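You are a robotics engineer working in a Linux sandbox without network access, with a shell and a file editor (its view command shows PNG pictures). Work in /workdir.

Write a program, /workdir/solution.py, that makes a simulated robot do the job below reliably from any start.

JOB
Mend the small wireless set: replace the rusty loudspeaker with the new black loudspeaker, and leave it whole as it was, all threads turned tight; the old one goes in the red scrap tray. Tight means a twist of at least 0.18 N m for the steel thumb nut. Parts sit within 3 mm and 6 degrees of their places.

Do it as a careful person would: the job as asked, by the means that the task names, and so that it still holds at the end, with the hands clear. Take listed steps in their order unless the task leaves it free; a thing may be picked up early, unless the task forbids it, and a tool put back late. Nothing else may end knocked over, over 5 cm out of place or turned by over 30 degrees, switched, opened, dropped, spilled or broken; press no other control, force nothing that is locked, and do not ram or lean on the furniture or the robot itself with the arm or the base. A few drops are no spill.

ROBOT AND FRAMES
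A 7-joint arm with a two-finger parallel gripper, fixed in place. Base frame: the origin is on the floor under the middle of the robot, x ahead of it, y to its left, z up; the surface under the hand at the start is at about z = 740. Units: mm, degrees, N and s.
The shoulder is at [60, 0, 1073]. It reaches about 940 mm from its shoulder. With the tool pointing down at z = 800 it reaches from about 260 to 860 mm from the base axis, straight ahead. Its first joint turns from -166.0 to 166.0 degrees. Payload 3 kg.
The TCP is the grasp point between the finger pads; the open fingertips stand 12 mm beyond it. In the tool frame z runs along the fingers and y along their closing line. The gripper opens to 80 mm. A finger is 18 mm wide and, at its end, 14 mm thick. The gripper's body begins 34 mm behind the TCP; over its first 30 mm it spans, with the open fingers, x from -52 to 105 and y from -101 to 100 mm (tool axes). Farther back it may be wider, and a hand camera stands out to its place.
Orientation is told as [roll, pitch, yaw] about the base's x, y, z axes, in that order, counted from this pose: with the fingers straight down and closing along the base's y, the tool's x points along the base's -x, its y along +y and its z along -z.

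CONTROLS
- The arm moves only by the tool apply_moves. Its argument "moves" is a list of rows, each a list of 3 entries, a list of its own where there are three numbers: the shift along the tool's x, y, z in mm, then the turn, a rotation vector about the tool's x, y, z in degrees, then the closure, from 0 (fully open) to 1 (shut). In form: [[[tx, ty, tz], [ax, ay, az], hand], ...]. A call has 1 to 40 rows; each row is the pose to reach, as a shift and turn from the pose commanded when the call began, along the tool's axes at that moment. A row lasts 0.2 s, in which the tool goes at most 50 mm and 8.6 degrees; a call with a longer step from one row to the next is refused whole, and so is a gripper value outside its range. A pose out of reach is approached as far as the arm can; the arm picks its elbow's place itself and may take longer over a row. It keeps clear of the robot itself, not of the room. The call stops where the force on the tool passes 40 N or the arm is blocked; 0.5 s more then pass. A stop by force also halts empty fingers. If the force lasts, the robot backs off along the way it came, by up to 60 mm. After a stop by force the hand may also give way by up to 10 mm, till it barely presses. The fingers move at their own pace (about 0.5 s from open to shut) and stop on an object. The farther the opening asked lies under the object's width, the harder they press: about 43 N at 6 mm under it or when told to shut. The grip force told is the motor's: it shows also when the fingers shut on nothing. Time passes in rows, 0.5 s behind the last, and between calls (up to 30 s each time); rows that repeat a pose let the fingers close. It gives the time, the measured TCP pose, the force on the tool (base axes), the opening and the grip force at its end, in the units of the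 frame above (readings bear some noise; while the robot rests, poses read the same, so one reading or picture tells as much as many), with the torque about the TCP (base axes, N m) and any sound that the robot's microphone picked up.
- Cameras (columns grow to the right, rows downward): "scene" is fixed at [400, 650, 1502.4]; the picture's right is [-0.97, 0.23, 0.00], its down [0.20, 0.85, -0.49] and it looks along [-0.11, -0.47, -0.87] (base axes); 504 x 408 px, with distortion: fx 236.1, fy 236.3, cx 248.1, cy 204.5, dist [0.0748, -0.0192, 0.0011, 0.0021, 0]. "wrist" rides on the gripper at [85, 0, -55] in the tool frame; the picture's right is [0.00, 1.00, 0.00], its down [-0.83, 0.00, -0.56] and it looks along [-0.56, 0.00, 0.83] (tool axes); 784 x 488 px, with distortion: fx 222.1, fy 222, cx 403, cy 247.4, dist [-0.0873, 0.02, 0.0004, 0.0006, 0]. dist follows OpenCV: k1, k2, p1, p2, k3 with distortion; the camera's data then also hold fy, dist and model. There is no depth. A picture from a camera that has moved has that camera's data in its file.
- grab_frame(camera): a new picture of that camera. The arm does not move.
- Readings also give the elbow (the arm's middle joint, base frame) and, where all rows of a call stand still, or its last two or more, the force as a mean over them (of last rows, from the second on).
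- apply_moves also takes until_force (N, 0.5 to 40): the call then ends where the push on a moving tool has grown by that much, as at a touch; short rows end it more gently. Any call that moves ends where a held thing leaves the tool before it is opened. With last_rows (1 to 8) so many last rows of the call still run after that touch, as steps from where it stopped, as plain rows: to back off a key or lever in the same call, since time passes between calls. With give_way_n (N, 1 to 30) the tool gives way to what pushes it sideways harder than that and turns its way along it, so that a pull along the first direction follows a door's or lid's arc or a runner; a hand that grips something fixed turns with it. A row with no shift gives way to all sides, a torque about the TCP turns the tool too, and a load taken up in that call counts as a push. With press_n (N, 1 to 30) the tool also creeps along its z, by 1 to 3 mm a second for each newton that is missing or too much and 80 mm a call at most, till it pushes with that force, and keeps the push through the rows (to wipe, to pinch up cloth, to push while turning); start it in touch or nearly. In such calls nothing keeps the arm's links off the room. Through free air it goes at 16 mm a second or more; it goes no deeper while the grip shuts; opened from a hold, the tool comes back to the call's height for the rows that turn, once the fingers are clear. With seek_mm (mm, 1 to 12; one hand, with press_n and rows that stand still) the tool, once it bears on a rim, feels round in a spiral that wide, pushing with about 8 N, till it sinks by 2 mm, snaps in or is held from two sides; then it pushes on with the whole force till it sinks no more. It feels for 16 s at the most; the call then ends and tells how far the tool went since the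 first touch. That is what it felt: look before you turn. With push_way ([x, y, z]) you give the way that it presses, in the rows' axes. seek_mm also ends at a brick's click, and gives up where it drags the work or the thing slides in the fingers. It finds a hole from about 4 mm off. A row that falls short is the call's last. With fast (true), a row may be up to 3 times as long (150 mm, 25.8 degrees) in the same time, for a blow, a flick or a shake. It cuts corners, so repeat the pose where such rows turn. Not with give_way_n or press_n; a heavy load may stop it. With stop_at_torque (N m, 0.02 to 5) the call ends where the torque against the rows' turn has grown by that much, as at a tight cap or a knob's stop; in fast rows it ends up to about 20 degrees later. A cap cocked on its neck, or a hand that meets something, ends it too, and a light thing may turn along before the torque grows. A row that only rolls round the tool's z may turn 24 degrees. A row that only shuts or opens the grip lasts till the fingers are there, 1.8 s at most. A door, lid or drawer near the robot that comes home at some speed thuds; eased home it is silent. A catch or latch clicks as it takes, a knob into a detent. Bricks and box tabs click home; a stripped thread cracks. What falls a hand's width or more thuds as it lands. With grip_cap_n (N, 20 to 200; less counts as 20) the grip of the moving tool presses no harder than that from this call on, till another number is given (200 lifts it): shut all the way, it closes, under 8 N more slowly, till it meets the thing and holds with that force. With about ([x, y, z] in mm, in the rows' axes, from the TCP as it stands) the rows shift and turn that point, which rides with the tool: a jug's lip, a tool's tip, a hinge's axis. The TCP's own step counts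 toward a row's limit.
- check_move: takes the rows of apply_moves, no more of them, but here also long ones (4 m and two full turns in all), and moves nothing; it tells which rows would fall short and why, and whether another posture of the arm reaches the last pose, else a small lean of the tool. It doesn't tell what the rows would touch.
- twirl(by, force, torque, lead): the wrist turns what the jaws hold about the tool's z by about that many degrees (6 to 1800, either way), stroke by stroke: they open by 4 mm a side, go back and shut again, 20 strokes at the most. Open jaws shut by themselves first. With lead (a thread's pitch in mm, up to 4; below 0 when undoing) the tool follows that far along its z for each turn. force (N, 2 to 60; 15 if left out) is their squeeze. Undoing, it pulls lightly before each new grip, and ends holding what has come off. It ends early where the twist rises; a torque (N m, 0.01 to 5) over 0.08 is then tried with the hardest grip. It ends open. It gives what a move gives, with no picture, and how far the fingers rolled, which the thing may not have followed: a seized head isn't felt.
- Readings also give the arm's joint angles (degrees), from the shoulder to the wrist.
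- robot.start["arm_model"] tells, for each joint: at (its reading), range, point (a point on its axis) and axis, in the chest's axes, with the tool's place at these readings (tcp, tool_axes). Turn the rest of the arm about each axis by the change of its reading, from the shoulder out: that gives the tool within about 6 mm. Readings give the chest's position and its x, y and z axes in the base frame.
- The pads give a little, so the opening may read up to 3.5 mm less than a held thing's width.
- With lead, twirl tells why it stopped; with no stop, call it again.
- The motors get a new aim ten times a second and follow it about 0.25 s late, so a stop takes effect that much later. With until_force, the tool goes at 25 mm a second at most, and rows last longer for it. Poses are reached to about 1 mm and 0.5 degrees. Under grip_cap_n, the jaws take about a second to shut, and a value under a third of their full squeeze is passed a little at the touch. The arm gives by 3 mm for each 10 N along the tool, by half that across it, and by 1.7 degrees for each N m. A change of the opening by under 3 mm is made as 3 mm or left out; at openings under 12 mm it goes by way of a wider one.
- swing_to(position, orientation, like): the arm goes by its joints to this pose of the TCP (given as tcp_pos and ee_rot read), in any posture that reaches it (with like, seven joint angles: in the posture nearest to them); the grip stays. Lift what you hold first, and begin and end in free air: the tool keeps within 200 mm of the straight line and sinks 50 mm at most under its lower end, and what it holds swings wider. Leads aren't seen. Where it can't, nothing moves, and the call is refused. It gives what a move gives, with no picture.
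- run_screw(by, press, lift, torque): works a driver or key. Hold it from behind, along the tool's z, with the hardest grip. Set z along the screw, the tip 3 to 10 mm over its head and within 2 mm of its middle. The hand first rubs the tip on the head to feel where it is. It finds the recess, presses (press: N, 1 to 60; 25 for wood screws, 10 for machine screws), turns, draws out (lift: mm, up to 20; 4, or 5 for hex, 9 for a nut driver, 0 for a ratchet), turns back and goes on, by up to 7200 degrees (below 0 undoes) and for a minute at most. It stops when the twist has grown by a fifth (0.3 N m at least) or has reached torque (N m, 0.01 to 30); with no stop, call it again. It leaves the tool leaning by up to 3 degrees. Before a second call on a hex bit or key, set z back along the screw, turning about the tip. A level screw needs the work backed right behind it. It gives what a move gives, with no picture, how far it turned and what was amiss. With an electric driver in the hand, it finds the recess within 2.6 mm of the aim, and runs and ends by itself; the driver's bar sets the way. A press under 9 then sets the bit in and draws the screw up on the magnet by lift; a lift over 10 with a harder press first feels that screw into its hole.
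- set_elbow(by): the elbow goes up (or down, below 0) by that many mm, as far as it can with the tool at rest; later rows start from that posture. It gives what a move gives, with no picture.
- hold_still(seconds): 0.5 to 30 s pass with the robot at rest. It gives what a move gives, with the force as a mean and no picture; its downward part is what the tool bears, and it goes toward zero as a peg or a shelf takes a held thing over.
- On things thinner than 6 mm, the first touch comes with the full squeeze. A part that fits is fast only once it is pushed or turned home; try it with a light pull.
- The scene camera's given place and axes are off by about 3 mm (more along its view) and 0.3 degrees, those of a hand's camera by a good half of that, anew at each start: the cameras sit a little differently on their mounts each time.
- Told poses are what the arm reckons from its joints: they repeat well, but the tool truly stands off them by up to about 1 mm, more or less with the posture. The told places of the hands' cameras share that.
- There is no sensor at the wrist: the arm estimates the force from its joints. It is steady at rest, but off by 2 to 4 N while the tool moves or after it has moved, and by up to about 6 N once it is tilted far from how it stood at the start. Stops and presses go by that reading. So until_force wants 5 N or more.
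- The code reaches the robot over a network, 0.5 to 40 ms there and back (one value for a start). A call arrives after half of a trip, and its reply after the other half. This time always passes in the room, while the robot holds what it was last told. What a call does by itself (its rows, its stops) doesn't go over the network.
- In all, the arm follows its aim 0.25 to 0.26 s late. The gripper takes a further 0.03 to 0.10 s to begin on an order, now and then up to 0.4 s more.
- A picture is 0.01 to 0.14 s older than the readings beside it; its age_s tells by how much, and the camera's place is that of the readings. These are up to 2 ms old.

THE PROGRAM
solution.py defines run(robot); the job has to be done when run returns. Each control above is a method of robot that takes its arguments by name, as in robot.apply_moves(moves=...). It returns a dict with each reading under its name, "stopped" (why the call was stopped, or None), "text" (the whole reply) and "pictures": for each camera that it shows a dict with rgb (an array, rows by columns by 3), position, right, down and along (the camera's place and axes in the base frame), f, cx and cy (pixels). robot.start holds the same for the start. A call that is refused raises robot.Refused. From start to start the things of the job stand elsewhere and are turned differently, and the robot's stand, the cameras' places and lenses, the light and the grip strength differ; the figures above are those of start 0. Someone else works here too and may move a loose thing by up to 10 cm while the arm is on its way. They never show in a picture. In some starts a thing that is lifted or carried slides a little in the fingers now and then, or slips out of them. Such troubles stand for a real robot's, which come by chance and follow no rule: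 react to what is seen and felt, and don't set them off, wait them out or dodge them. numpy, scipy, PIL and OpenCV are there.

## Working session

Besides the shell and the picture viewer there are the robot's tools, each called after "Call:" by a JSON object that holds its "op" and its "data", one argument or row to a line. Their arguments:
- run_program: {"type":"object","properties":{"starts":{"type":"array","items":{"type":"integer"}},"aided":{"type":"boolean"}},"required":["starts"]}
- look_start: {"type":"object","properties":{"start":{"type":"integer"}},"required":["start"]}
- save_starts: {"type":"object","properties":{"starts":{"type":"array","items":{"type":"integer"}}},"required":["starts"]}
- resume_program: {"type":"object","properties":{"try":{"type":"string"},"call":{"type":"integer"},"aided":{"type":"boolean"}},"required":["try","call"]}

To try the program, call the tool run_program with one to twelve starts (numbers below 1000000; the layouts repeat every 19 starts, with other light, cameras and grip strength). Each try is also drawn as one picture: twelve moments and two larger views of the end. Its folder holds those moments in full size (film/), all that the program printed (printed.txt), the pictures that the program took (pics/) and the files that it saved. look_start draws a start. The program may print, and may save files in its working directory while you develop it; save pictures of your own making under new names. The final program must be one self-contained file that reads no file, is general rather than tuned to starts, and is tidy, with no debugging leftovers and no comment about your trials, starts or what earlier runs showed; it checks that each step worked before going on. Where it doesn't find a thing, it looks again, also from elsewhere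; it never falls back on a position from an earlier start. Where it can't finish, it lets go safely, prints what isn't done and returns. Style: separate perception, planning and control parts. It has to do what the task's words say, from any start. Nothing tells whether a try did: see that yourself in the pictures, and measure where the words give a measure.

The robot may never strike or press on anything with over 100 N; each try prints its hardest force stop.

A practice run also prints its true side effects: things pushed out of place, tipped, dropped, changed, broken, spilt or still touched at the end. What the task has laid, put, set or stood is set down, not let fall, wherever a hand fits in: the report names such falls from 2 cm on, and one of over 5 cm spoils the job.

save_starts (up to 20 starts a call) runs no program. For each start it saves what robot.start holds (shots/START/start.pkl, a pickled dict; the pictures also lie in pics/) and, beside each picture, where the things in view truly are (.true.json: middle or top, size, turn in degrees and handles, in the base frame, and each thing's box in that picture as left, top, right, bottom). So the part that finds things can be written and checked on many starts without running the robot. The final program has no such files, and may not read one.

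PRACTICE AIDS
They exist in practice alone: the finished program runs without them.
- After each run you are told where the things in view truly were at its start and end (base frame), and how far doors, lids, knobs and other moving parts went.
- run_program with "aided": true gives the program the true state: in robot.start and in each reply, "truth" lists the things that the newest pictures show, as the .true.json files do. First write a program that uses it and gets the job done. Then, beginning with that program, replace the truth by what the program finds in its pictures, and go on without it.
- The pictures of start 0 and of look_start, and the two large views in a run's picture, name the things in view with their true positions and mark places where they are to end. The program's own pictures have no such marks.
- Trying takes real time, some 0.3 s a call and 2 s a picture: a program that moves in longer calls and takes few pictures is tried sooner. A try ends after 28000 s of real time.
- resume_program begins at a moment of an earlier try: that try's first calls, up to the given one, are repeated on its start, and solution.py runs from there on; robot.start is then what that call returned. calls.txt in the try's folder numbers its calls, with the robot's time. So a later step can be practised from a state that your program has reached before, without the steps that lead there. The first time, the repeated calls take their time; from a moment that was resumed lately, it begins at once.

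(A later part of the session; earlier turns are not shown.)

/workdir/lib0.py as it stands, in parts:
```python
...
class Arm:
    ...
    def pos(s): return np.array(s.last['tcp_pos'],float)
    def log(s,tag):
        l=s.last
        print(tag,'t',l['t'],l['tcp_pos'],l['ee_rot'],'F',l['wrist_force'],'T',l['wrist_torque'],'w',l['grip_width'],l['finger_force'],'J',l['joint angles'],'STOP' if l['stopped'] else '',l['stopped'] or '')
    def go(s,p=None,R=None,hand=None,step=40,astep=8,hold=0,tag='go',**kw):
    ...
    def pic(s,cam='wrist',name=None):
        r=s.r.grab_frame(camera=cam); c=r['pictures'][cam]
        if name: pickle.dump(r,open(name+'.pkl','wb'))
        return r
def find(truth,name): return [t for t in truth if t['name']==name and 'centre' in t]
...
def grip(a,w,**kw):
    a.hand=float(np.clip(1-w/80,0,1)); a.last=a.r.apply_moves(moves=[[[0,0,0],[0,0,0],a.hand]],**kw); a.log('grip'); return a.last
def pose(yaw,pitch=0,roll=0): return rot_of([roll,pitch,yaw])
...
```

View /workdir/runs/010_start14/film.png

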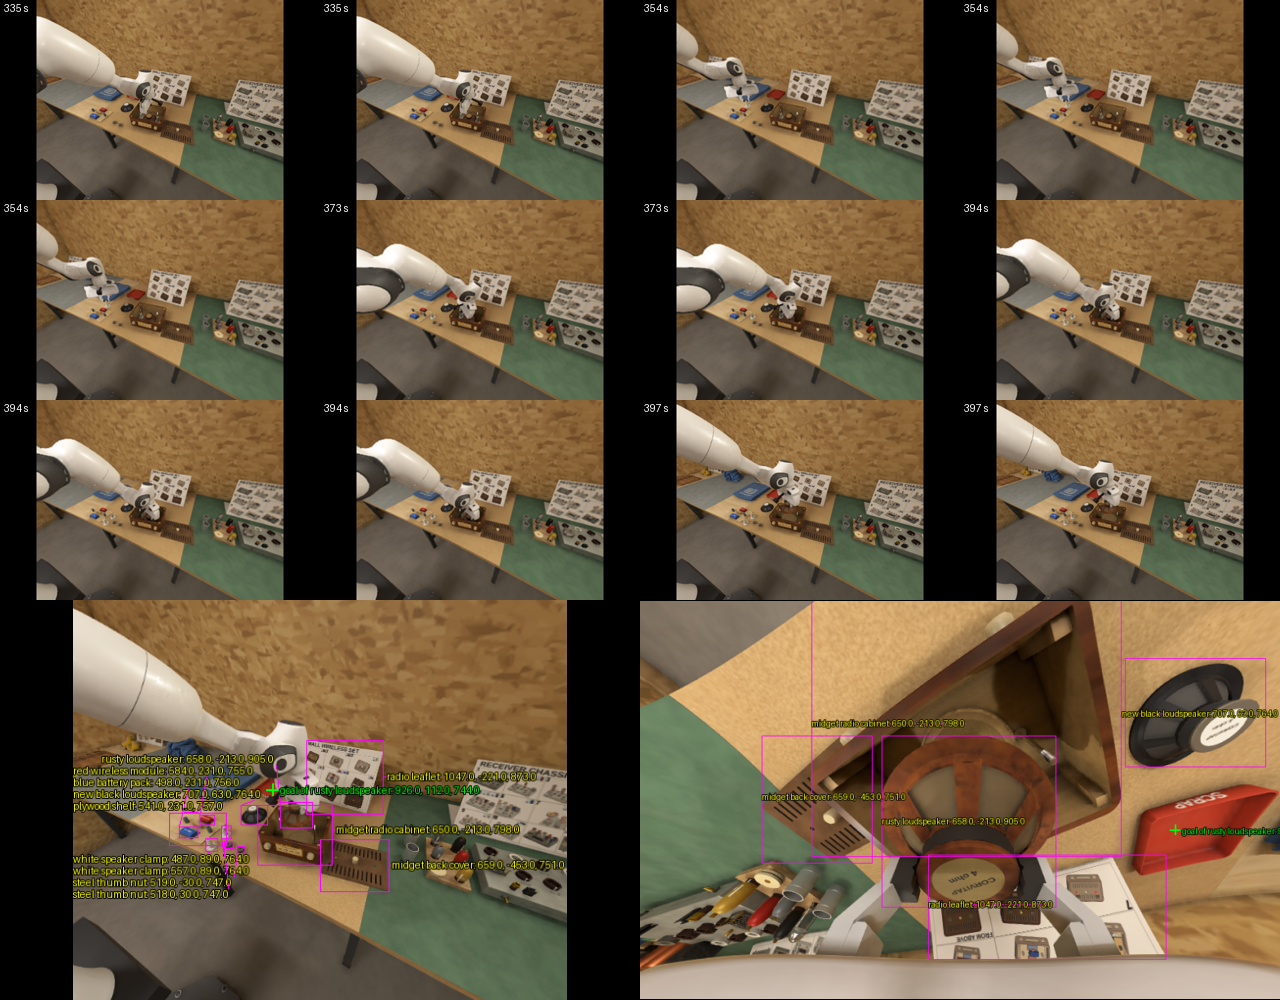

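```bash
cd /workdir; cat runs/010_start14/printed.txt | cut -c1-220 | head -120; ls runs/010_start14/pics
```

```text
go t 336.4 [670.4, -283.2, 909.3] [0.2, 0.2, 98.9] F [0.9, 0.6, 0.6] T [-0.16, 0.05, -0.03] w 27.9 0.0 J [-52.7, 36.8, 32.8, 96.8, -24.1, 53.6, -109.5]  
go t 338.6 [673.3, -276.5, 886.8] [-15.4, 24.9, 43.8] F [-0.9, -1.6, -1.9] T [0.16, -0.11, 0.12] w 27.9 0.2 J [-27.2, 34.7, 9.9, 98.9, -45.0, 53.1, -36.5]  
fix t 339.3 [674.5, -275.5, 888.1] [-15.3, 24.8, 44.1] F [0.2, -1.5, -0.6] T [0.13, -0.02, 0.06] w 27.9 0.0 J [-27.2, 34.7, 10.0, 98.7, -44.8, 53.3, -36.8]  
fix t 340.0 [673.5, -276.4, 886.7] [-15.3, 24.9, 44.1] F [-0.3, -1.5, -0.8] T [0.17, 0.02, 0.15] w 27.9 0.1 J [-27.2, 34.7, 10.0, 98.9, -44.9, 53.1, -36.8]  
fix t 340.7 [672.9, -275.2, 888.0] [-15.3, 24.8, 44.1] F [-0.3, -0.4, -1.1] T [0.06, 0.11, 0.12] w 27.9 0.1 J [-27.2, 34.4, 10.0, 99.1, -44.9, 53.1, -36.7]  
go t 343.6 [673.4, -275.0, 827.9] [-15.3, 24.9, 44.0] F [0.2, 0.0, -1.6] T [-0.07, 0.15, 0.08] w 27.9 0.1 J [-27.3, 40.9, 9.7, 97.7, -48.9, 49.6, -32.3]  
go t 345.6 [674.0, -275.0, 802.9] [-15.3, 24.9, 44.1] F [0.0, -0.6, -1.9] T [0.06, -0.04, 0.08] w 27.9 0.0 J [-26.7, 43.8, 8.8, 96.6, -49.9, 48.1, -31.0]  
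want [ 673.79 -275.97  802.49]
grip t 346.5 [674.5, -275.5, 804.3] [-14.6, 24.9, 44.4] F [5.0, -1.8, -0.3] T [0.21, 0.35, 0.1] w 15.9 44.7 J [-26.9, 43.8, 9.1, 96.1, -49.2, 48.7, -31.9]  
    midget radio cabinet [[652.0, -213.0, 798.0], [249.0, 194.0, 116.0], -81.0, 0, [740.0, 856.0]]
    white speaker clamp [[648.0, -141.0, 778.0], [38.0, 38.0, 48.0], -81.0, 0, [754.0, 802.0]]
    white speaker clamp [[671.0, -283.0, 779.0], [38.0, 38.0, 48.0], -77.0, 2, [754.0, 804.0]]
    rusty loudspeaker [[660.0, -212.0, 774.0], [120.0, 120.0, 48.0], -81.0, 0, [750.0, 798.0]]
go t 347.9 [673.1, -274.8, 814.1] [-14.3, 24.9, 44.4] F [-3.3, 0.1, -3.9] T [0.38, 0.18, -0.13] w 14.2 45.2 J [-27.1, 42.6, 9.4, 96.7, -48.5, 49.4, -32.6]  
go t 349.6 [676.0, -277.5, 832.9] [-0.3, 24.9, 44.0] F [1.3, -4.0, -1.4] T [-0.02, -0.13, -0.14] w 13.8 45.7 J [-29.4, 46.9, 13.6, 84.2, -35.3, 66.4, -43.9]  
    midget radio cabinet [[651.0, -213.0, 798.0], [249.0, 194.0, 116.0], -81.0, 0, [740.0, 856.0]]
    white speaker clamp [[648.0, -141.0, 778.0], [38.0, 38.0, 48.0], -81.0, 0, [754.0, 802.0]]
    white speaker clamp [[669.0, -283.0, 801.0], [38.0, 38.0, 48.0], -69.0, 2, [777.0, 826.0]]
    rusty loudspeaker [[658.0, -212.0, 774.0], [120.0, 120.0, 48.0], -81.0, 0, [750.0, 798.0]]
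go t 351.4 [675.5, -277.6, 924.0] [-0.1, 24.9, 44.1] F [-1.0, -1.1, -1.0] T [0.13, -0.09, 0.01] w 13.8 45.1 J [-29.7, 39.0, 14.6, 84.0, -32.2, 73.8, -47.9]  
    midget radio cabinet [[651.0, -213.0, 798.0], [249.0, 194.0, 116.0], -81.0, 0, [740.0, 856.0]]
    white speaker clamp [[648.0, -141.0, 778.0], [38.0, 38.0, 48.0], -81.0, 0, [754.0, 802.0]]
    white speaker clamp [[668.0, -284.0, 892.0], [38.0, 38.0, 48.0], -69.0, 1, [868.0, 916.0]]
    rusty loudspeaker [[658.0, -212.0, 774.0], [120.0, 120.0, 48.0], -81.0, 0, [750.0, 798.0]]
go t 353.9 [563.1, 95.1, 925.5] [-0.1, 24.9, 44.1] F [-2.7, -1.2, -2.6] T [0.0, -0.22, 0.16] w 13.8 44.9 J [-12.5, 19.2, 28.9, 116.1, -21.5, 71.3, -15.9]  
go t 355.2 [563.9, 95.7, 799.9] [-0.1, 24.8, 44.1] F [-1.0, -2.4, -0.6] T [0.16, -0.12, 0.11] w 13.8 45.1 J [-10.6, 34.0, 25.7, 115.8, -30.8, 59.9, -8.3]  
    midget radio cabinet [[651.0, -213.0, 798.0], [249.0, 194.0, 116.0], -81.0, 0, [740.0, 856.0]]
    white speaker clamp [[648.0, -141.0, 778.0], [38.0, 38.0, 48.0], -81.0, 0, [754.0, 802.0]]
    white speaker clamp [[557.0, 89.0, 768.0], [38.0, 38.0, 48.0], -69.0, 1, [744.0, 793.0]]
    rusty loudspeaker [[658.0, -212.0, 774.0], [120.0, 120.0, 48.0], -81.0, 0, [750.0, 798.0]]
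go t 356.4 [563.9, 95.8, 795.9] [0.0, 24.9, 44.1] F [-3.1, -2.4, -1.8] T [0.11, -0.25, 0.04] w 13.8 44.8 J [-10.4, 34.5, 25.4, 115.7, -31.0, 59.6, -8.1] STOP stopped in row 1: the force on the tool changed by as much as 
grip t 357.1 [563.8, 95.8, 795.8] [0.0, 24.9, 44.1] F [-3.0, -2.4, -2.1] T [0.12, -0.25, 0.04] w 27.7 0.0 J [-10.4, 34.5, 25.4, 115.7, -31.0, 59.6, -8.1]  
go t 358.2 [563.4, 95.5, 846.3] [0.0, 24.8, 44.1] F [-1.1, 0.3, -2.6] T [-0.16, 0.04, -0.07] w 27.7 0.0 J [-11.8, 28.1, 27.4, 116.8, -27.2, 63.7, -11.1]  
    midget radio cabinet [[651.0, -213.0, 798.0], [249.0, 194.0, 116.0], -81.0, 0, [740.0, 856.0]]
    white speaker clamp [[648.0, -141.0, 778.0], [38.0, 38.0, 48.0], -81.0, 0, [754.0, 802.0]]
    white speaker clamp [[557.0, 89.0, 764.0], [38.0, 38.0, 48.0], -69.0, 0, [740.0, 788.0]]
    rusty loudspeaker [[658.0, -212.0, 774.0], [120.0, 120.0, 48.0], -81.0, 0, [750.0, 798.0]]
go t 359.1 [562.6, 95.1, 925.8] [0.0, 24.7, 44.1] F [-0.7, -1.5, -2.2] T [0.3, -0.07, -0.1] w 27.7 0.1 J [-13.3, 19.1, 29.6, 116.3, -21.6, 71.2, -15.9]  
go t 361.0 [648.9, -141.1, 909.4] [0.2, 24.9, 44.2] F [-1.3, -0.1, -2.6] T [-0.09, 0.13, 0.12] w 27.7 0.1 J [-25.0, 30.9, 19.6, 99.9, -30.7, 70.8, -35.3]  
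go t 363.5 [653.8, -147.5, 887.8] [14.9, 24.9, -26.1] F [2.5, -1.4, -0.9] T [0.11, 0.16, 0.17] w 27.7 0.1 J [-32.1, 37.4, 15.7, 92.2, 9.3, 73.9, 7.4]  
fix t 364.3 [653.1, -146.5, 887.0] [14.9, 24.9, -25.9] F [2.3, -1.1, -0.2] T [0.03, 0.17, 0.19] w 27.7 0.0 J [-32.0, 37.3, 15.7, 92.5, 9.2, 73.7, 7.3]  
fix t 365.0 [653.0, -146.6, 887.0] [14.9, 24.9, -25.9] F [2.2, -1.1, -0.2] T [0.04, 0.18, 0.19] w 27.7 0.0 J [-32.0, 37.3, 15.7, 92.5, 9.2, 73.8, 7.3]  
fix t 365.7 [653.3, -146.8, 887.5] [14.9, 24.9, -25.9] F [2.4, -1.2, 0.1] T [0.06, 0.18, 0.06] w 27.7 0.1 J [-32.1, 37.3, 15.7, 92.4, 9.2, 73.9, 7.3]  
go t 368.6 [654.3, -146.7, 827.9] [14.9, 24.9, -25.9] F [1.6, -1.2, 0.2] T [0.16, 0.12, 0.12] w 27.7 0.0 J [-32.2, 43.2, 16.0, 92.2, 7.7, 68.4, 6.8]  
go t 370.6 [654.3, -146.9, 803.1] [14.9, 24.9, -25.9] F [3.0, -1.2, 1.7] T [-0.02, 0.07, 0.19] w 27.7 0.1 J [-31.8, 45.9, 15.6, 91.6, 7.4, 66.4, 6.3]  
want [ 653.33 -146.78  802.49]
grip t 371.5 [654.3, -147.1, 803.8] [14.6, 24.9, -26.1] F [3.1, -1.5, 4.1] T [-0.11, 0.07, 0.11] w 15.9 45.1 J [-31.6, 45.8, 15.4, 91.5, 7.3, 66.6, 6.6]  
    midget radio cabinet [[651.0, -213.0, 798.0], [249.0, 194.0, 116.0], -81.0, 0, [740.0, 856.0]]
    white speaker clamp [[648.0, -141.0, 779.0], [38.0, 38.0, 48.0], -85.0, 2, [754.0, 804.0]]
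    white speaker clamp [[557.0, 89.0, 764.0], [38.0, 38.0, 48.0], -69.0, 0, [740.0, 788.0]]
    rusty loudspeaker [[658.0, -212.0, 774.0], [120.0, 120.0, 48.0], -81.0, 0, [750.0, 798.0]]
go t 372.7 [653.6, -147.4, 813.8] [14.5, 24.9, -26.1] F [3.5, -1.3, -2.8] T [-0.3, 0.01, -0.08] w 14.3 45.4 J [-31.7, 44.5, 15.5, 92.0, 7.4, 67.2, 6.7]  
go t 374.4 [655.6, -143.6, 833.1] [0.4, 25.1, -25.5] F [2.1, -0.9, -0.5] T [0.29, -0.08, 0.01] w 13.8 44.9 J [-24.2, 43.5, 11.4, 88.4, -2.8, 73.3, 12.8]  
    midget radio cabinet [[650.0, -213.0, 798.0], [249.0, 194.0, 116.0], -81.0, 0, [740.0, 856.0]]
    white speaker clamp [[646.0, -140.0, 802.0], [38.0, 38.0, 48.0], -92.0, 2, [777.0, 827.0]]
    white speaker clamp [[557.0, 89.0, 764.0], [38.0, 38.0, 48.0], -69.0, 0, [740.0, 788.0]]
    rusty loudspeaker [[658.0, -212.0, 774.0], [120.0, 120.0, 48.0], -81.0, 0, [750.0, 798.0]]
go t 376.2 [655.0, -143.8, 922.8] [0.3, 25.1, -25.6] F [0.5, -0.9, -1.5] T [0.25, -0.02, -0.01] w 13.8 45.0 J [-24.4, 35.8, 11.7, 87.2, -1.4, 82.1, 12.8]  
    midget radio cabinet [[650.0, -213.0, 798.0], [249.0, 194.0, 116.0], -81.0, 0, [740.0, 856.0]]
    white speaker clamp [[646.0, -141.0, 891.0], [38.0, 38.0, 48.0], -92.0, 1, [867.0, 916.0]]
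    white speaker clamp [[557.0, 89.0, 764.0], [38.0, 38.0, 48.0], -69.0, 0, [740.0, 788.0]]
    rusty loudspeaker [[658.0, -212.0, 774.0], [120.0, 120.0, 48.0], -81.0, 0, [750.0, 798.0]]
go t 378.3 [495.9, 86.3, 924.8] [0.1, 25.0, -25.8] F [0.2, -2.9, -0.5] T [0.35, 0.01, -0.12] w 13.8 45.2 J [-14.8, 7.0, 21.3, 131.7, 11.9, 63.5, 25.3]  
go t 379.6 [496.3, 86.3, 799.7] [0.1, 24.9, -25.8] F [-0.4, -0.9, -0.5] T [0.06, -0.14, -0.03] w 13.8 44.5 J [-14.9, 24.1, 21.2, 132.3, 6.2, 46.5, 26.9]  
    midget radio cabinet [[650.0, -213.0, 798.0], [249.0, 194.0, 116.0], -81.0, 0, [740.0, 856.0]]
    white speaker clamp [[487.0, 90.0, 769.0], [38.0, 38.0, 48.0], -92.0, 2, [744.0, 793.0]]
    white speaker clamp [[557.0, 89.0, 764.0], [38.0, 38.0, 48.0], -69.0, 0, [740.0, 788.0]]
    rusty loudspeaker [[658.0, -212.0, 774.0], [120.0, 120.0, 48.0], -81.0, 0, [750.0, 798.0]]
go t 380.7 [496.5, 86.2, 795.6] [0.0, 24.9, -25.8] F [0.1, -1.0, -0.8] T [0.06, -0.07, -0.02] w 13.8 45.1 J [-14.7, 24.8, 21.0, 132.1, 6.0, 46.1, 27.0] STOP stopped in row 1: the force on the tool changed by as much as w
grip t 381.6 [496.4, 86.2, 795.5] [0.0, 24.9, -25.8] F [0.1, -1.0, -0.8] T [0.07, -0.06, -0.03] w 27.7 0.0 J [-14.7, 24.8, 21.0, 132.1, 6.0, 46.1, 27.0]  
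go t 382.5 [496.3, 86.4, 845.5] [0.1, 24.9, -25.8] F [-0.5, -2.0, -0.6] T [0.12, -0.06, -0.06] w 27.7 0.1 J [-15.6, 17.4, 22.3, 132.9, 8.4, 52.4, 26.3]  
    midget radio cabinet [[650.0, -213.0, 798.0], [249.0, 194.0, 116.0], -81.0, 0, [740.0, 856.0]]
    white speaker clamp [[487.0, 89.0, 764.0], [38.0, 38.0, 48.0], -93.0, 0, [740.0, 788.0]]
    white speaker clamp [[557.0, 89.0, 764.0], [38.0, 38.0, 48.0], -69.0, 0, [740.0, 788.0]]
    rusty loudspeaker [[658.0, -212.0, 774.0], [120.0, 120.0, 48.0], -81.0, 0, [750.0, 798.0]]
go t 383.5 [495.9, 86.5, 925.7] [0.1, 24.8, -25.8] F [2.6, -2.0, -0.4] T [0.23, 0.09, -0.03] w 27.7 0.1 J [-16.5, 6.9, 23.1, 131.7, 11.7, 63.4, 25.6]  
go t 386.0 [659.5, -212.7, 898.6] [0.1, 2.1, -21.1] F [0.2, -1.7, -0.5] T [0.19, 0.07, -0.06] w 71.7 0.1 J [-28.8, 28.3, 10.1, 105.7, -6.2, 48.7, 5.5]  
fix t 386.7 [659.7, -211.4, 900.6] [0.0, 2.1, -21.1] F [1.7, -1.9, -1.2] T [0.22, 0.2, 0.0] w 71.7 0.0 J [-28.7, 28.1, 10.1, 105.7, -6.2, 48.9, 5.6]  
fix t 387.4 [659.6, -211.5, 900.7] [0.0, 2.1, -21.1] F [1.5, -1.9, -1.1] T [0.21, 0.21, 0.0] w 71.7 0.0 J [-28.8, 28.1, 10.1, 105.7, -6.2, 48.8, 5.6]  
fix t 388.1 [658.8, -212.2, 899.5] [0.0, 2.1, -21.1] F [1.2, -2.0, -1.3] T [0.27, 0.18, 0.12] w 71.7 0.0 J [-28.8, 28.0, 10.1, 105.9, -6.2, 48.7, 5.6]  
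go t 389.1 [658.9, -212.8, 850.2] [0.0, 2.0, -21.1] F [1.3, -1.5, 0.2] T [0.13, 0.06, -0.05] w 71.7 0.0 J [-28.1, 33.1, 9.1, 106.0, -7.2, 43.5, 6.1]  
go t 391.8 [658.8, -212.7, 798.7] [0.0, 2.1, -21.1] F [0.6, -1.0, -1.6] T [0.17, 0.04, 0.02] w 71.7 0.1 J [-27.2, 38.8, 8.0, 105.2, -8.0, 38.7, 6.6]  
grip t 393.6 [658.7, -212.7, 798.8] [0.0, 2.1, -21.1] F [0.0, -0.8, 1.2] T [0.19, 0.07, -0.03] w 51.0 45.6 J [-27.2, 38.8, 8.0, 105.2, -8.0, 38.7, 6.6]  
go t 395.8 [658.8, -212.2, 839.0] [0.0, 2.1, -21.1] F [-0.6, -1.5, -4.6] T [0.11, -0.08, -0.09] w 51.0 44.7 J [-27.5, 34.1, 8.5, 106.0, -7.0, 42.4, 6.0]  
    midget radio cabinet [[650.0, -213.0, 798.0], [249.0, 194.0, 116.0], -81.0, 0, [740.0, 856.0]]
    white speaker clamp [[487.0, 89.0, 764.0], [38.0, 38.0, 48.0], -93.0, 0, [740.0, 788.0]]
    white speaker clamp [[557.0, 89.0, 764.0], [38.0, 38.0, 48.0], -69.0, 0, [740.0, 788.0]]
    rusty loudspeaker [[658.0, -212.0, 814.0], [120.0, 120.0, 48.0], -81.0, 0, [790.0, 838.0]]
go t 397.3 [658.9, -212.9, 929.4] [0.0, 2.1, -21.1] F [0.7, -0.2, -4.8] T [0.0, 0.02, -0.02] w 51.0 44.9 J [-28.0, 25.3, 9.2, 105.1, -4.9, 52.0, 4.7]  
    midget radio cabinet [[650.0, -213.0, 798.0], [249.0, 194.0, 116.0], -81.0, 0, [740.0, 856.0]]
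    white speaker clamp [[487.0, 89.0, 764.0], [38.0, 38.0, 48.0], -93.0, 0, [740.0, 788.0]]
    white speaker clamp [[557.0, 89.0, 764.0], [38.0, 38.0, 48.0], -69.0, 0, [740.0, 788.0]]
    rusty loudspeaker [[658.0, -213.0, 905.0], [120.0, 120.0, 48.0], -81.0, 0, [881.0, 929.0]]
150_wrist.json
150_wrist.png
156_wrist.json
156_wrist.png
159_wrist.json
159_wrist.png
161_wrist.json
161_wrist.png
164_wrist.json
164_wrist.png
166_wrist.json
166_wrist.png
170_wrist.json
170_wrist.png
174_wrist.json
174_wrist.png
181_wrist.json
181_wrist.png
184_wrist.json
184_wrist.png
186_wrist.json
186_wrist.png
190_wrist.json
190_wrist.png
192_wrist.json
192_wrist.png
195_wrist.json
195_wrist.png
199_wrist.json
199_wrist.png
205_wrist.json
205_wrist.png
208_wrist.json
208_wrist.png
212_wrist.json
212_wrist.png
214_wrist.json
214_wrist.png
```

```bash
cd /workdir; cat > ex2.py <<'EOF'
def run(robot):
    a=Arm(robot); Z=np.array([0,0,1.])
    Y=np.radians(-81); U=np.array([np.cos(Y),np.sin(Y)]); C=np.array([659.6,-212])
    def clamp(r,S):
        ts=[t for t in r['truth'] if t['name']=='white speaker clamp']
        return min(ts,key=lambda t:np.linalg.norm(np.array(t['centre'][:2])-S))
    def brief(r,S):
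        t=clamp(r,S); c=find(r['truth'],'midget radio cabinet')
        print('      clamp',[v for k,v in t.items() if k not in('box','name','size')],'cab',c[0]['centre'] if c else None)
    S=C-72*U; yaw=-25
    a.go([*S,915],hand=1-28/80); a.go([*S,915],pose(yaw,24,0))
    first=True
    for rl,L,cap,nrow,xg in((15,9,20,3,2.5),(15,9,200,3,2.5),(12,8.5,200,3,2.5),(12,8.5,20,3,2.5),(15,12,200,3,2.5),(15,12,20,6,2.5)):
        print('=== roll',rl,'L',L,'cap',cap,'rows',nrow)
        R=pose(yaw,24,rl); R1=pose(yaw,24,0)
        g=np.array([*S,802.-L/2]); G=np.array([xg,0,12.])+R1.T@Z*L/2
        if first: a.go(g+Z*85-R@G,R); first=False
        a.go(g+Z*45-R@G,R,step=15,until_force=8)
        a.go(g+Z*20-R@G,R,step=10,until_force=8); a.p=a.pos.copy()
        a.go(g-R@G,R,step=4,until_force=6); print('want',g-R@G); brief(a.pic(),S)
        grip(a,0,grip_cap_n=cap)
        p0,Ra=a.p.copy(),a.R.copy(); rows=[]
        H=8+L
        for i in range(1,nrow+1):
            f=i/nrow; Ri=pose(yaw,24,rl*(1-f)); pi=g+Z*(H*f+3)-Ri@G
            rows.append([list(Ra.T@(pi-p0)),list(Rot.from_matrix(Ra.T@Ri).as_rotvec(degrees=True)),1.0])
        a.last=robot.apply_moves(moves=rows); a.log('lift'); a.p,a.R=pi,Ri
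        print('   expect bottom',754+H+3); brief(a.pic(),S)
        a.go(a.p+Z*30,step=10,hold=8,grip_cap_n=200); print('   expect bottom',754+H+33); brief(a.pic(),S)
        a.go(a.p-Z*30,step=10,until_force=8)
        grip(a,28); brief(a.pic(),S)
        a.go(g+Z*45-R1@G,R1)
EOF
cat lib0.py ex2.py > solution.py
```

```text
(no output)
```

Call:
{"op": "resume_program", "data": {
  "try": "007_start14",
  "call": 128,
  "aided": true
}}

```text
start 14: the program ran to its end; ended at 420 s after 81 calls; force stops 0; side effects: none; picture: runs/011_start14/film.png
truly, at the start (base frame, mm): midget radio cabinet middle [654.0, -214.0, 798.0], turned -81.0 degrees; new black loudspeaker middle [707.0, 63.0, 764.0], turned -76.0 degrees; midget back cover middle [661.0, -213.0, 848.0], turned -81.0 degrees; steel thumb nut middle [649.0, -142.0, 848.0], turned -81.0 degrees; steel thumb nut middle [672.0, -284.0, 848.0], turned -81.0 degrees; red scrap tray top [926.0, 112.0, 744.0], turned 90.0 degrees
truly, at the end (base frame, mm): midget radio cabinet middle [651.0, -212.0, 798.0], turned -80.0 degrees; new black loudspeaker middle [707.0, 63.0, 764.0], turned -76.0 degrees; white speaker clamp middle [645.0, -141.0, 778.0], turned -90.0 degrees; white speaker clamp middle [671.0, -282.0, 778.0], turned -80.0 degrees; plywood shelf middle [541.0, 231.0, 757.0], turned -90.0 degrees; blue battery pack middle [498.0, 231.0, 756.0], turned -90.0 degrees; red wireless module middle [584.0, 231.0, 755.0], turned -90.0 degrees; midget back cover middle [659.0, -453.0, 751.0], turned -81.0 degrees; steel thumb nut middle [519.0, -30.0, 747.0], turned 179.0 degrees; steel thumb nut middle [518.0, 30.0, 747.0], turned -102.0 degrees; rusty loudspeaker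 middle [658.0, -211.0, 774.0], turned -80.0 degrees; red scrap tray top [926.0, 112.0, 744.0], turned 90.0 degrees; red scrap tray middle [926.0, 112.0, 754.0], turned -90.0 degrees; radio leaflet middle [1047.0, -221.0, 873.0], turned -90.0 degrees
07
      clamp [[645.0, -141.0, 826.0], -93.0, 1, [802.0, 850.0]] cab [651.0, -212.0, 798.0]
go t 404.5 [654.2, -144.3, 823.0] [0.1, 23.9, -24.8] F [-0.4, 0.0, -0.2] T [0.02, -0.13, 0.06] w 13.9 44.4 J [-24.4, 43.6, 11.7, 89.9, -3.9, 70.7, 12.7]  
grip t 405.4 [654.2, -144.3, 823.1] [0.0, 23.9, -24.8] F [-0.4, -0.2, 0.0] T [0.01, -0.11, 0.06] w 27.9 0.1 J [-24.4, 43.6, 11.7, 89.9, -3.9, 70.7, 12.7]  
      clamp [[645.0, -139.0, 778.0], -94.0, 0, [754.0, 802.0]] cab [651.0, -212.0, 798.0]
go t 406.2 [654.5, -144.1, 844.9] [0.1, 23.9, -24.8] F [1.2, -0.5, -0.8] T [0.01, 0.08, 0.05] w 27.9 0.0 J [-24.5, 41.5, 11.8, 90.1, -3.5, 72.7, 12.6]  
=== roll 15 L 12 cap 20 rows 6
go t 407.2 [654.1, -145.8, 845.2] [15.0, 24.1, -24.8] F [0.5, -1.4, 0.5] T [0.15, -0.18, -0.07] w 27.9 0.1 J [-31.9, 41.0, 15.9, 92.9, 7.9, 69.2, 6.0]  
go t 408.8 [653.6, -145.6, 819.8] [14.9, 24.2, -24.8] F [0.4, -0.7, -0.2] T [0.05, -0.19, 0.22] w 27.9 0.2 J [-31.5, 43.6, 15.4, 92.7, 7.6, 67.0, 5.5]  
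go t 410.5 [654.0, -145.0, 799.7] [14.9, 24.1, -24.8] F [0.4, 0.3, 0.3] T [-0.06, -0.13, -0.06] w 27.9 0.0 J [-31.1, 45.7, 15.0, 92.2, 7.5, 65.4, 5.2]  
want [ 654.04 -145.41  799.74]
      clamp [[645.0, -139.0, 778.0], -94.0, 0, [754.0, 802.0]] cab [651.0, -212.0, 798.0]
grip t 412.1 [654.4, -146.5, 800.7] [14.8, 24.3, -24.8] F [0.8, -2.6, 3.4] T [-0.08, 0.37, 0.04] w 16.3 17.2 J [-31.0, 45.9, 14.9, 91.8, 7.4, 65.9, 5.3]  
lift t 413.9 [655.5, -143.7, 823.4] [0.5, 24.0, -24.5] F [3.1, -2.6, -0.6] T [0.09, 0.11, -0.08] w 14.1 17.1 J [-23.4, 43.6, 10.5, 89.6, -2.8, 70.9, 11.8]  
   expect bottom 777
      clamp [[645.0, -140.0, 795.0], -91.0, 2, [770.0, 820.0]] cab [651.0, -212.0, 798.0]
go t 416.8 [655.0, -143.8, 852.7] [0.1, 24.3, -24.6] F [-0.1, -0.5, -1.6] T [0.13, -0.13, 0.01] w 13.8 44.8 J [-23.4, 41.0, 10.6, 89.4, -2.5, 74.1, 12.0]  
   expect bottom 807
      clamp [[645.0, -140.0, 825.0], -91.0, 2, [800.0, 849.0]] cab [651.0, -212.0, 798.0]
go t 418.6 [655.2, -143.9, 823.0] [0.1, 24.2, -24.6] F [1.3, -0.2, -1.1] T [0.0, 0.12, 0.13] w 13.8 44.7 J [-23.0, 43.8, 10.1, 89.2, -2.8, 71.4, 11.9]  
grip t 419.5 [655.1, -143.8, 822.9] [0.1, 24.2, -24.6] F [1.2, -0.2, -0.7] T [0.0, 0.11, 0.12] w 27.7 0.2 J [-23.0, 43.8, 10.1, 89.2, -2.8, 71.4, 11.9]  
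      clamp [[645.0, -141.0, 778.0], -90.0, 0, [754.0, 802.0]] cab [651.0, -212.0, 798.0]
go t 420.3 [655.1, -144.2, 845.2] [0.1, 24.1, -24.6] F [1.0, -0.6, -0.4] T [-0.01, 0.14, -0.06] w 27.7 0.0 J [-24.5, 41.7, 11.9, 89.7, -3.6, 73.1, 12.5]
```

```bash
cd /workdir; cat runs/011_start14/printed.txt | sed 's/ J \[.*//' | cut -c1-200; ls runs/011_start14/pics | grep png | tr '\n' ' '
```

```text
go t 336.1 [647.2, -141.3, 914.8] [0.2, 0.2, 99.1] F [1.5, 0.1, -1.1] T [-0.12, 0.05, 0.02] w 27.9 0.0
go t 339.9 [647.6, -140.9, 914.4] [0.0, 24.2, -24.9] F [0.3, -1.5, -1.2] T [0.17, 0.02, -0.03] w 27.9 0.1
=== roll 15 L 9 cap 20 rows 3
go t 340.9 [653.3, -145.4, 887.5] [15.1, 24.0, -24.6] F [1.0, 0.2, 0.1] T [0.0, 0.04, 0.16] w 27.9 0.1
go t 343.0 [653.4, -145.7, 847.6] [15.0, 24.0, -24.6] F [1.4, -2.4, 0.2] T [0.19, 0.0, 0.01] w 27.9 0.1
go t 344.6 [653.2, -145.7, 822.7] [15.0, 24.0, -24.6] F [2.4, -0.2, 1.4] T [-0.11, 0.13, 0.29] w 27.9 0.0
go t 346.3 [654.1, -145.3, 802.7] [15.0, 24.0, -24.6] F [2.8, -0.4, 0.7] T [0.04, 0.17, 0.24] w 27.9 0.1
want [ 653.87 -145.72  802.7 ]
      clamp [[648.0, -141.0, 778.0], -81.0, 0, [754.0, 802.0]] cab [653.0, -213.0, 798.0]
grip t 347.6 [654.3, -146.2, 803.3] [14.8, 24.0, -24.7] F [1.3, -1.4, 3.7] T [0.04, 0.17, 0.12] w 16.6 16.9
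lift t 348.8 [655.1, -143.5, 823.1] [0.4, 23.9, -24.5] F [0.5, -0.9, 0.7] T [0.09, -0.13, -0.04] w 14.3 17.2
   expect bottom 774
      clamp [[647.0, -141.0, 794.0], -91.0, 2, [769.0, 819.0]] cab [652.0, -213.0, 798.0]
go t 351.7 [655.0, -143.7, 852.6] [0.1, 24.0, -24.6] F [2.4, -1.7, -0.3] T [0.27, 0.11, -0.06] w 13.8 45.0
   expect bottom 804
      clamp [[647.0, -141.0, 824.0], -91.0, 1, [799.0, 848.0]] cab [652.0, -213.0, 798.0]
go t 353.5 [654.9, -143.9, 823.2] [0.1, 24.0, -24.6] F [-0.8, -0.5, -1.6] T [0.05, -0.09, 0.08] w 13.8 45.7
grip t 354.4 [654.9, -143.9, 823.2] [0.1, 24.0, -24.6] F [-0.8, -0.7, -1.4] T [0.03, -0.09, 0.07] w 27.8 0.1
      clamp [[648.0, -141.0, 778.0], -89.0, 0, [754.0, 802.0]] cab [652.0, -213.0, 798.0]
go t 355.1 [654.3, -143.5, 846.8] [0.2, 24.0, -24.6] F [-0.8, -2.5, -1.8] T [0.32, 0.01, 0.08] w 27.8 0.0
=== roll 15 L 9 cap 200 rows 3
go t 356.0 [653.7, -145.1, 847.0] [15.3, 24.0, -24.3] F [1.5, -1.2, -1.5] T [0.14, -0.01, -0.05] w 27.8 0.0
go t 357.6 [653.9, -145.2, 822.6] [15.2, 24.0, -24.4] F [2.9, -1.8, -0.2] T [0.08, 0.3, 0.11] w 27.8 0.1
go t 359.1 [654.0, -145.9, 802.6] [15.2, 24.0, -24.4] F [2.4, -0.6, 0.0] T [0.11, 0.11, 0.23] w 27.8 0.1
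want [ 653.87 -145.72  802.7 ]
      clamp [[648.0, -141.0, 778.0], -89.0, 0, [754.0, 802.0]] cab [652.0, -213.0, 798.0]
grip t 360.0 [653.7, -146.4, 803.5] [14.7, 24.0, -24.9] F [0.9, -3.5, 1.3] T [0.03, 0.32, 0.1] w 15.5 44.9
lift t 361.4 [655.2, -143.1, 822.6] [0.1, 24.0, -24.8] F [2.4, 3.0, -2.9] T [0.17, 0.1, 0.0] w 13.9 45.3
   expect bottom 774
      clamp [[647.0, -141.0, 794.0], -92.0, 2, [769.0, 819.0]] cab [652.0, -213.0, 798.0]
go t 364.3 [654.7, -144.5, 852.4] [0.2, 24.0, -24.8] F [1.7, -0.8, -1.2] T [0.03, 0.12, -0.23] w 13.8 45.5
   expect bottom 804
      clamp [[647.0, -141.0, 823.0], -92.0, 0, [799.0, 847.0]] cab [652.0, -213.0, 798.0]
go t 366.1 [654.9, -144.7, 823.1] [0.1, 24.0, -24.8] F [-1.1, -0.9, 0.8] T [0.18, -0.22, -0.04] w 13.8 45.0
grip t 366.8 [654.9, -144.7, 823.1] [0.1, 24.0, -24.8] F [-1.2, -1.2, 0.9] T [0.17, -0.21, -0.04] w 27.8 0.1
      clamp [[647.0, -141.0, 778.0], -92.0, 0, [754.0, 802.0]] cab [652.0, -213.0, 798.0]
go t 367.5 [654.9, -144.2, 847.2] [0.2, 24.0, -24.8] F [0.6, 0.3, 0.1] T [-0.1, 0.0, 0.0] w 27.8 0.0
=== roll 12 L 8.5 cap 200 rows 3
go t 368.6 [654.4, -146.0, 848.1] [12.1, 23.8, -24.6] F [1.6, -1.2, -0.2] T [0.12, 0.12, -0.01] w 27.8 0.0
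go t 370.1 [654.1, -145.4, 822.8] [12.1, 23.9, -24.6] F [2.6, 0.4, 0.9] T [-0.04, 0.04, 0.06] w 27.8 0.1
go t 371.6 [654.4, -145.8, 803.2] [12.1, 23.8, -24.6] F [1.3, -1.1, -0.9] T [0.1, 0.02, -0.03] w 27.8 0.0
want [ 654.05 -145.41  803.28]
      clamp [[647.0, -141.0, 778.0], -92.0, 0, [754.0, 802.0]] cab [652.0, -213.0, 798.0]
grip t 372.6 [654.3, -146.0, 804.0] [11.7, 23.8, -24.7] F [1.2, -2.1, 0.2] T [-0.06, 0.1, -0.11] w 14.8 45.1
lift t 373.7 [655.1, -143.1, 823.2] [0.2, 24.2, -24.4] F [1.2, 1.6, -0.2] T [0.09, -0.09, 0.03] w 14.0 44.9
   expect bottom 773.5
      clamp [[647.0, -141.0, 795.0], -91.0, 2, [771.0, 820.0]] cab [652.0, -213.0, 798.0]
go t 376.7 [654.4, -144.6, 852.9] [0.1, 24.2, -24.5] F [0.4, -2.3, -1.1] T [0.23, -0.08, -0.1] w 13.9 45.0
   expect bottom 803.5
      clamp [[646.0, -141.0, 825.0], -92.0, 0, [801.0, 849.0]] cab [652.0, -213.0, 798.0]
go t 378.4 [654.6, -144.5, 823.4] [0.1, 24.1, -24.5] F [0.6, -2.4, -0.6] T [0.27, 0.02, 0.0] w 13.9 44.8
grip t 379.3 [654.6, -144.5, 823.4] [0.1, 24.1, -24.5] F [0.5, -2.3, -0.4] T [0.26, 0.0, 0.0] w 27.9 0.0
      clamp [[647.0, -140.0, 778.0], -92.0, 0, [754.0, 802.0]] cab [652.0, -213.0, 798.0]
go t 380.1 [654.1, -144.2, 848.4] [0.1, 24.1, -24.5] F [1.7, -1.6, -2.1] T [0.2, 0.07, -0.01] w 27.9 0.2
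=== roll 12 L 8.5 cap 20 rows 3
go t 381.0 [655.2, -145.8, 848.6] [12.1, 24.1, -24.8] F [1.0, -0.9, -0.8] T [0.09, 0.02, -0.06] w 27.9 0.1
go t 382.5 [654.3, -146.0, 823.5] [12.0, 24.1, -24.8] F [1.9, -1.0, -1.1] T [0.04, 0.1, 0.12] w 27.9 0.0
go t 384.2 [653.9, -145.3, 803.4] [12.0, 24.1, -24.8] F [2.2, -1.8, 0.1] T [0.04, 0.12, 0.12] w 27.9 0.1
want [ 654.05 -145.41  803.28]
      clamp [[647.0, -140.0, 778.0], -92.0, 0, [754.0, 802.0]] cab [652.0, -213.0, 798.0]
grip t 385.6 [653.8, -145.8, 804.1] [11.9, 23.8, -24.8] F [4.1, -1.5, -0.4] T [-0.06, -0.05, 0.09] w 15.4 17.5
lift t 387.2 [654.7, -143.3, 823.3] [0.1, 24.2, -24.8] F [2.2, -1.9, 0.0] T [0.09, 0.17, -0.01] w 14.3 17.8
   expect bottom 773.5
      clamp [[646.0, -140.0, 795.0], -91.0, 2, [770.0, 819.0]] cab [651.0, -213.0, 798.0]
go t 390.2 [654.7, -143.3, 853.2] [0.1, 24.2, -24.8] F [0.5, -1.7, -0.6] T [0.13, 0.0, -0.16] w 13.8 44.7
   expect bottom 803.5
      clamp [[646.0, -140.0, 825.0], -91.0, 2, [800.0, 849.0]] cab [651.0, -213.0, 798.0]
go t 391.9 [654.8, -143.2, 823.4] [0.1, 24.2, -24.8] F [1.1, -2.6, -1.5] T [0.25, 0.05, 0.04] w 13.8 44.4
grip t 392.8 [654.7, -143.1, 823.3] [0.1, 24.2, -24.8] F [1.1, -2.5, -1.4] T [0.26, 0.05, 0.03] w 27.8 0.0
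      clamp [[647.0, -141.0, 778.0], -90.0, 0, [754.0, 802.0]] cab [651.0, -213.0, 798.0]
go t 393.8 [654.3, -143.7, 848.9] [0.1, 24.1, -24.8] F [-0.4, -0.5, -0.7] T [0.08, -0.09, -0.01] w 27.8 0.1
=== roll 15 L 12 cap 200 rows 3
go t 394.7 [654.1, -144.9, 845.3] [15.3, 23.9, -24.6] F [1.9, 0.3, -0.9] T [0.03, 0.06, 0.04] w 27.8 0.0
go t 396.2 [654.2, -144.9, 819.7] [15.2, 23.9, -24.6] F [1.0, -1.7, 0.0] T [0.09, 0.02, 0.06] w 27.8 0.0
go t 397.7 [654.4, -145.6, 799.8] [15.2, 23.9, -24.6] F [1.4, 0.3, -0.2] T [-0.15, 0.12, 0.16] w 27.8 0.0
want [ 654.04 -145.41  799.74]
      clamp [[647.0, -141.0, 778.0], -90.0, 0, [754.0, 802.0]] cab [651.0, -213.0, 798.0]
grip t 398.7 [654.2, -146.4, 800.9] [14.5, 23.9, -24.9] F [1.4, -2.9, 0.5] T [-0.23, 0.19, 0.04] w 15.8 44.9
lift t 399.8 [654.5, -143.4, 823.1] [0.2, 23.9, -24.7] F [1.9, 0.5, -1.0] T [0.25, -0.11, -0.2] w 14.0 45.5
   expect bottom 777
      clamp [[645.0, -140.0, 796.0], -93.0, 2, [771.0, 821.0]] cab [651.0, -212.0, 798.0]
go t 402.7 [654.6, -144.1, 852.9] [0.0, 23.9, -24.8] F [0.0, -0.5, -0.9] T [0.05, -0.13, -0.07] w 13.9 45.3
   expect bottom 807
      clamp [[645.0, -141.0, 826.0], -93.0, 1, [802.0, 850.0]] cab [651.0, -212.0, 798.0]
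go t 404.5 [654.2, -144.3, 823.0] [0.1, 23.9, -24.8] F [-0.4, 0.0, -0.2] T [0.02, -0.13, 0.06] w 13.9 44.4
grip t 405.4 [654.2, -144.3, 823.1] [0.0, 23.9, -24.8] F [-0.4, -0.2, 0.0] T [0.01, -0.11, 0.06] w 27.9 0.1
      clamp [[645.0, -139.0, 778.0], -94.0, 0, [754.0, 802.0]] cab [651.0, -212.0, 798.0]
go t 406.2 [654.5, -144.1, 844.9] [0.1, 23.9, -24.8] F [1.2, -0.5, -0.8] T [0.01, 0.08, 0.05] w 27.9 0.0
=== roll 15 L 12 cap 20 rows 6
go t 407.2 [654.1, -145.8, 845.2] [15.0, 24.1, -24.8] F [0.5, -1.4, 0.5] T [0.15, -0.18, -0.07] w 27.9 0.1
go t 408.8 [653.6, -145.6, 819.8] [14.9, 24.2, -24.8] F [0.4, -0.7, -0.2] T [0.05, -0.19, 0.22] w 27.9 0.2
go t 410.5 [654.0, -145.0, 799.7] [14.9, 24.1, -24.8] F [0.4, 0.3, 0.3] T [-0.06, -0.13, -0.06] w 27.9 0.0
want [ 654.04 -145.41  799.74]
      clamp [[645.0, -139.0, 778.0], -94.0, 0, [754.0, 802.0]] cab [651.0, -212.0, 798.0]
grip t 412.1 [654.4, -146.5, 800.7] [14.8, 24.3, -24.8] F [0.8, -2.6, 3.4] T [-0.08, 0.37, 0.04] w 16.3 17.2
lift t 413.9 [655.5, -143.7, 823.4] [0.5, 24.0, -24.5] F [3.1, -2.6, -0.6] T [0.09, 0.11, -0.08] w 14.1 17.1
   expect bottom 777
      clamp [[645.0, -140.0, 795.0], -91.0, 2, [770.0, 820.0]] cab [651.0, -212.0, 798.0]
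go t 416.8 [655.0, -143.8, 852.7] [0.1, 24.3, -24.6] F [-0.1, -0.5, -1.6] T [0.13, -0.13, 0.01] w 13.8 44.8
   expect bottom 807
      clamp [[645.0, -140.0, 825.0], -91.0, 2, [800.0, 849.0]] cab [651.0, -212.0, 798.0]
go t 418.6 [655.2, -143.9, 823.0] [0.1, 24.2, -24.6] F [1.3, -0.2, -1.1] T [0.0, 0.12, 0.13] w 13.8 44.7
grip t 419.5 [655.1, -143.8, 822.9] [0.1, 24.2, -24.6] F [1.2, -0.2, -0.7] T [0.0, 0.11, 0.12] w 27.7 0.2
      clamp [[645.0, -141.0, 778.0], -90.0, 0, [754.0, 802.0]] cab [651.0, -212.0, 798.0]
go t 420.3 [655.1, -144.2, 845.2] [0.1, 24.1, -24.6] F [1.0, -0.6, -0.4] T [-0.01, 0.14, -0.06] w 27.7 0.0
150_wrist.png 157_wrist.png 160_wrist.png 162_wrist.png 166_wrist.png 171_wrist.png 174_wrist.png 176_wrist.png 179_wrist.png 184_wrist.png 188_wrist.png 190_wrist.png 193_wrist.png 198_wrist.png 201_wrist.png 203_wrist.png 207_wrist.png 212_wrist.png 215_wrist.png 217_wrist.png 220_wrist.png 225_wrist.png 229_wrist.png 231_wrist.png 234_wrist.png 
```

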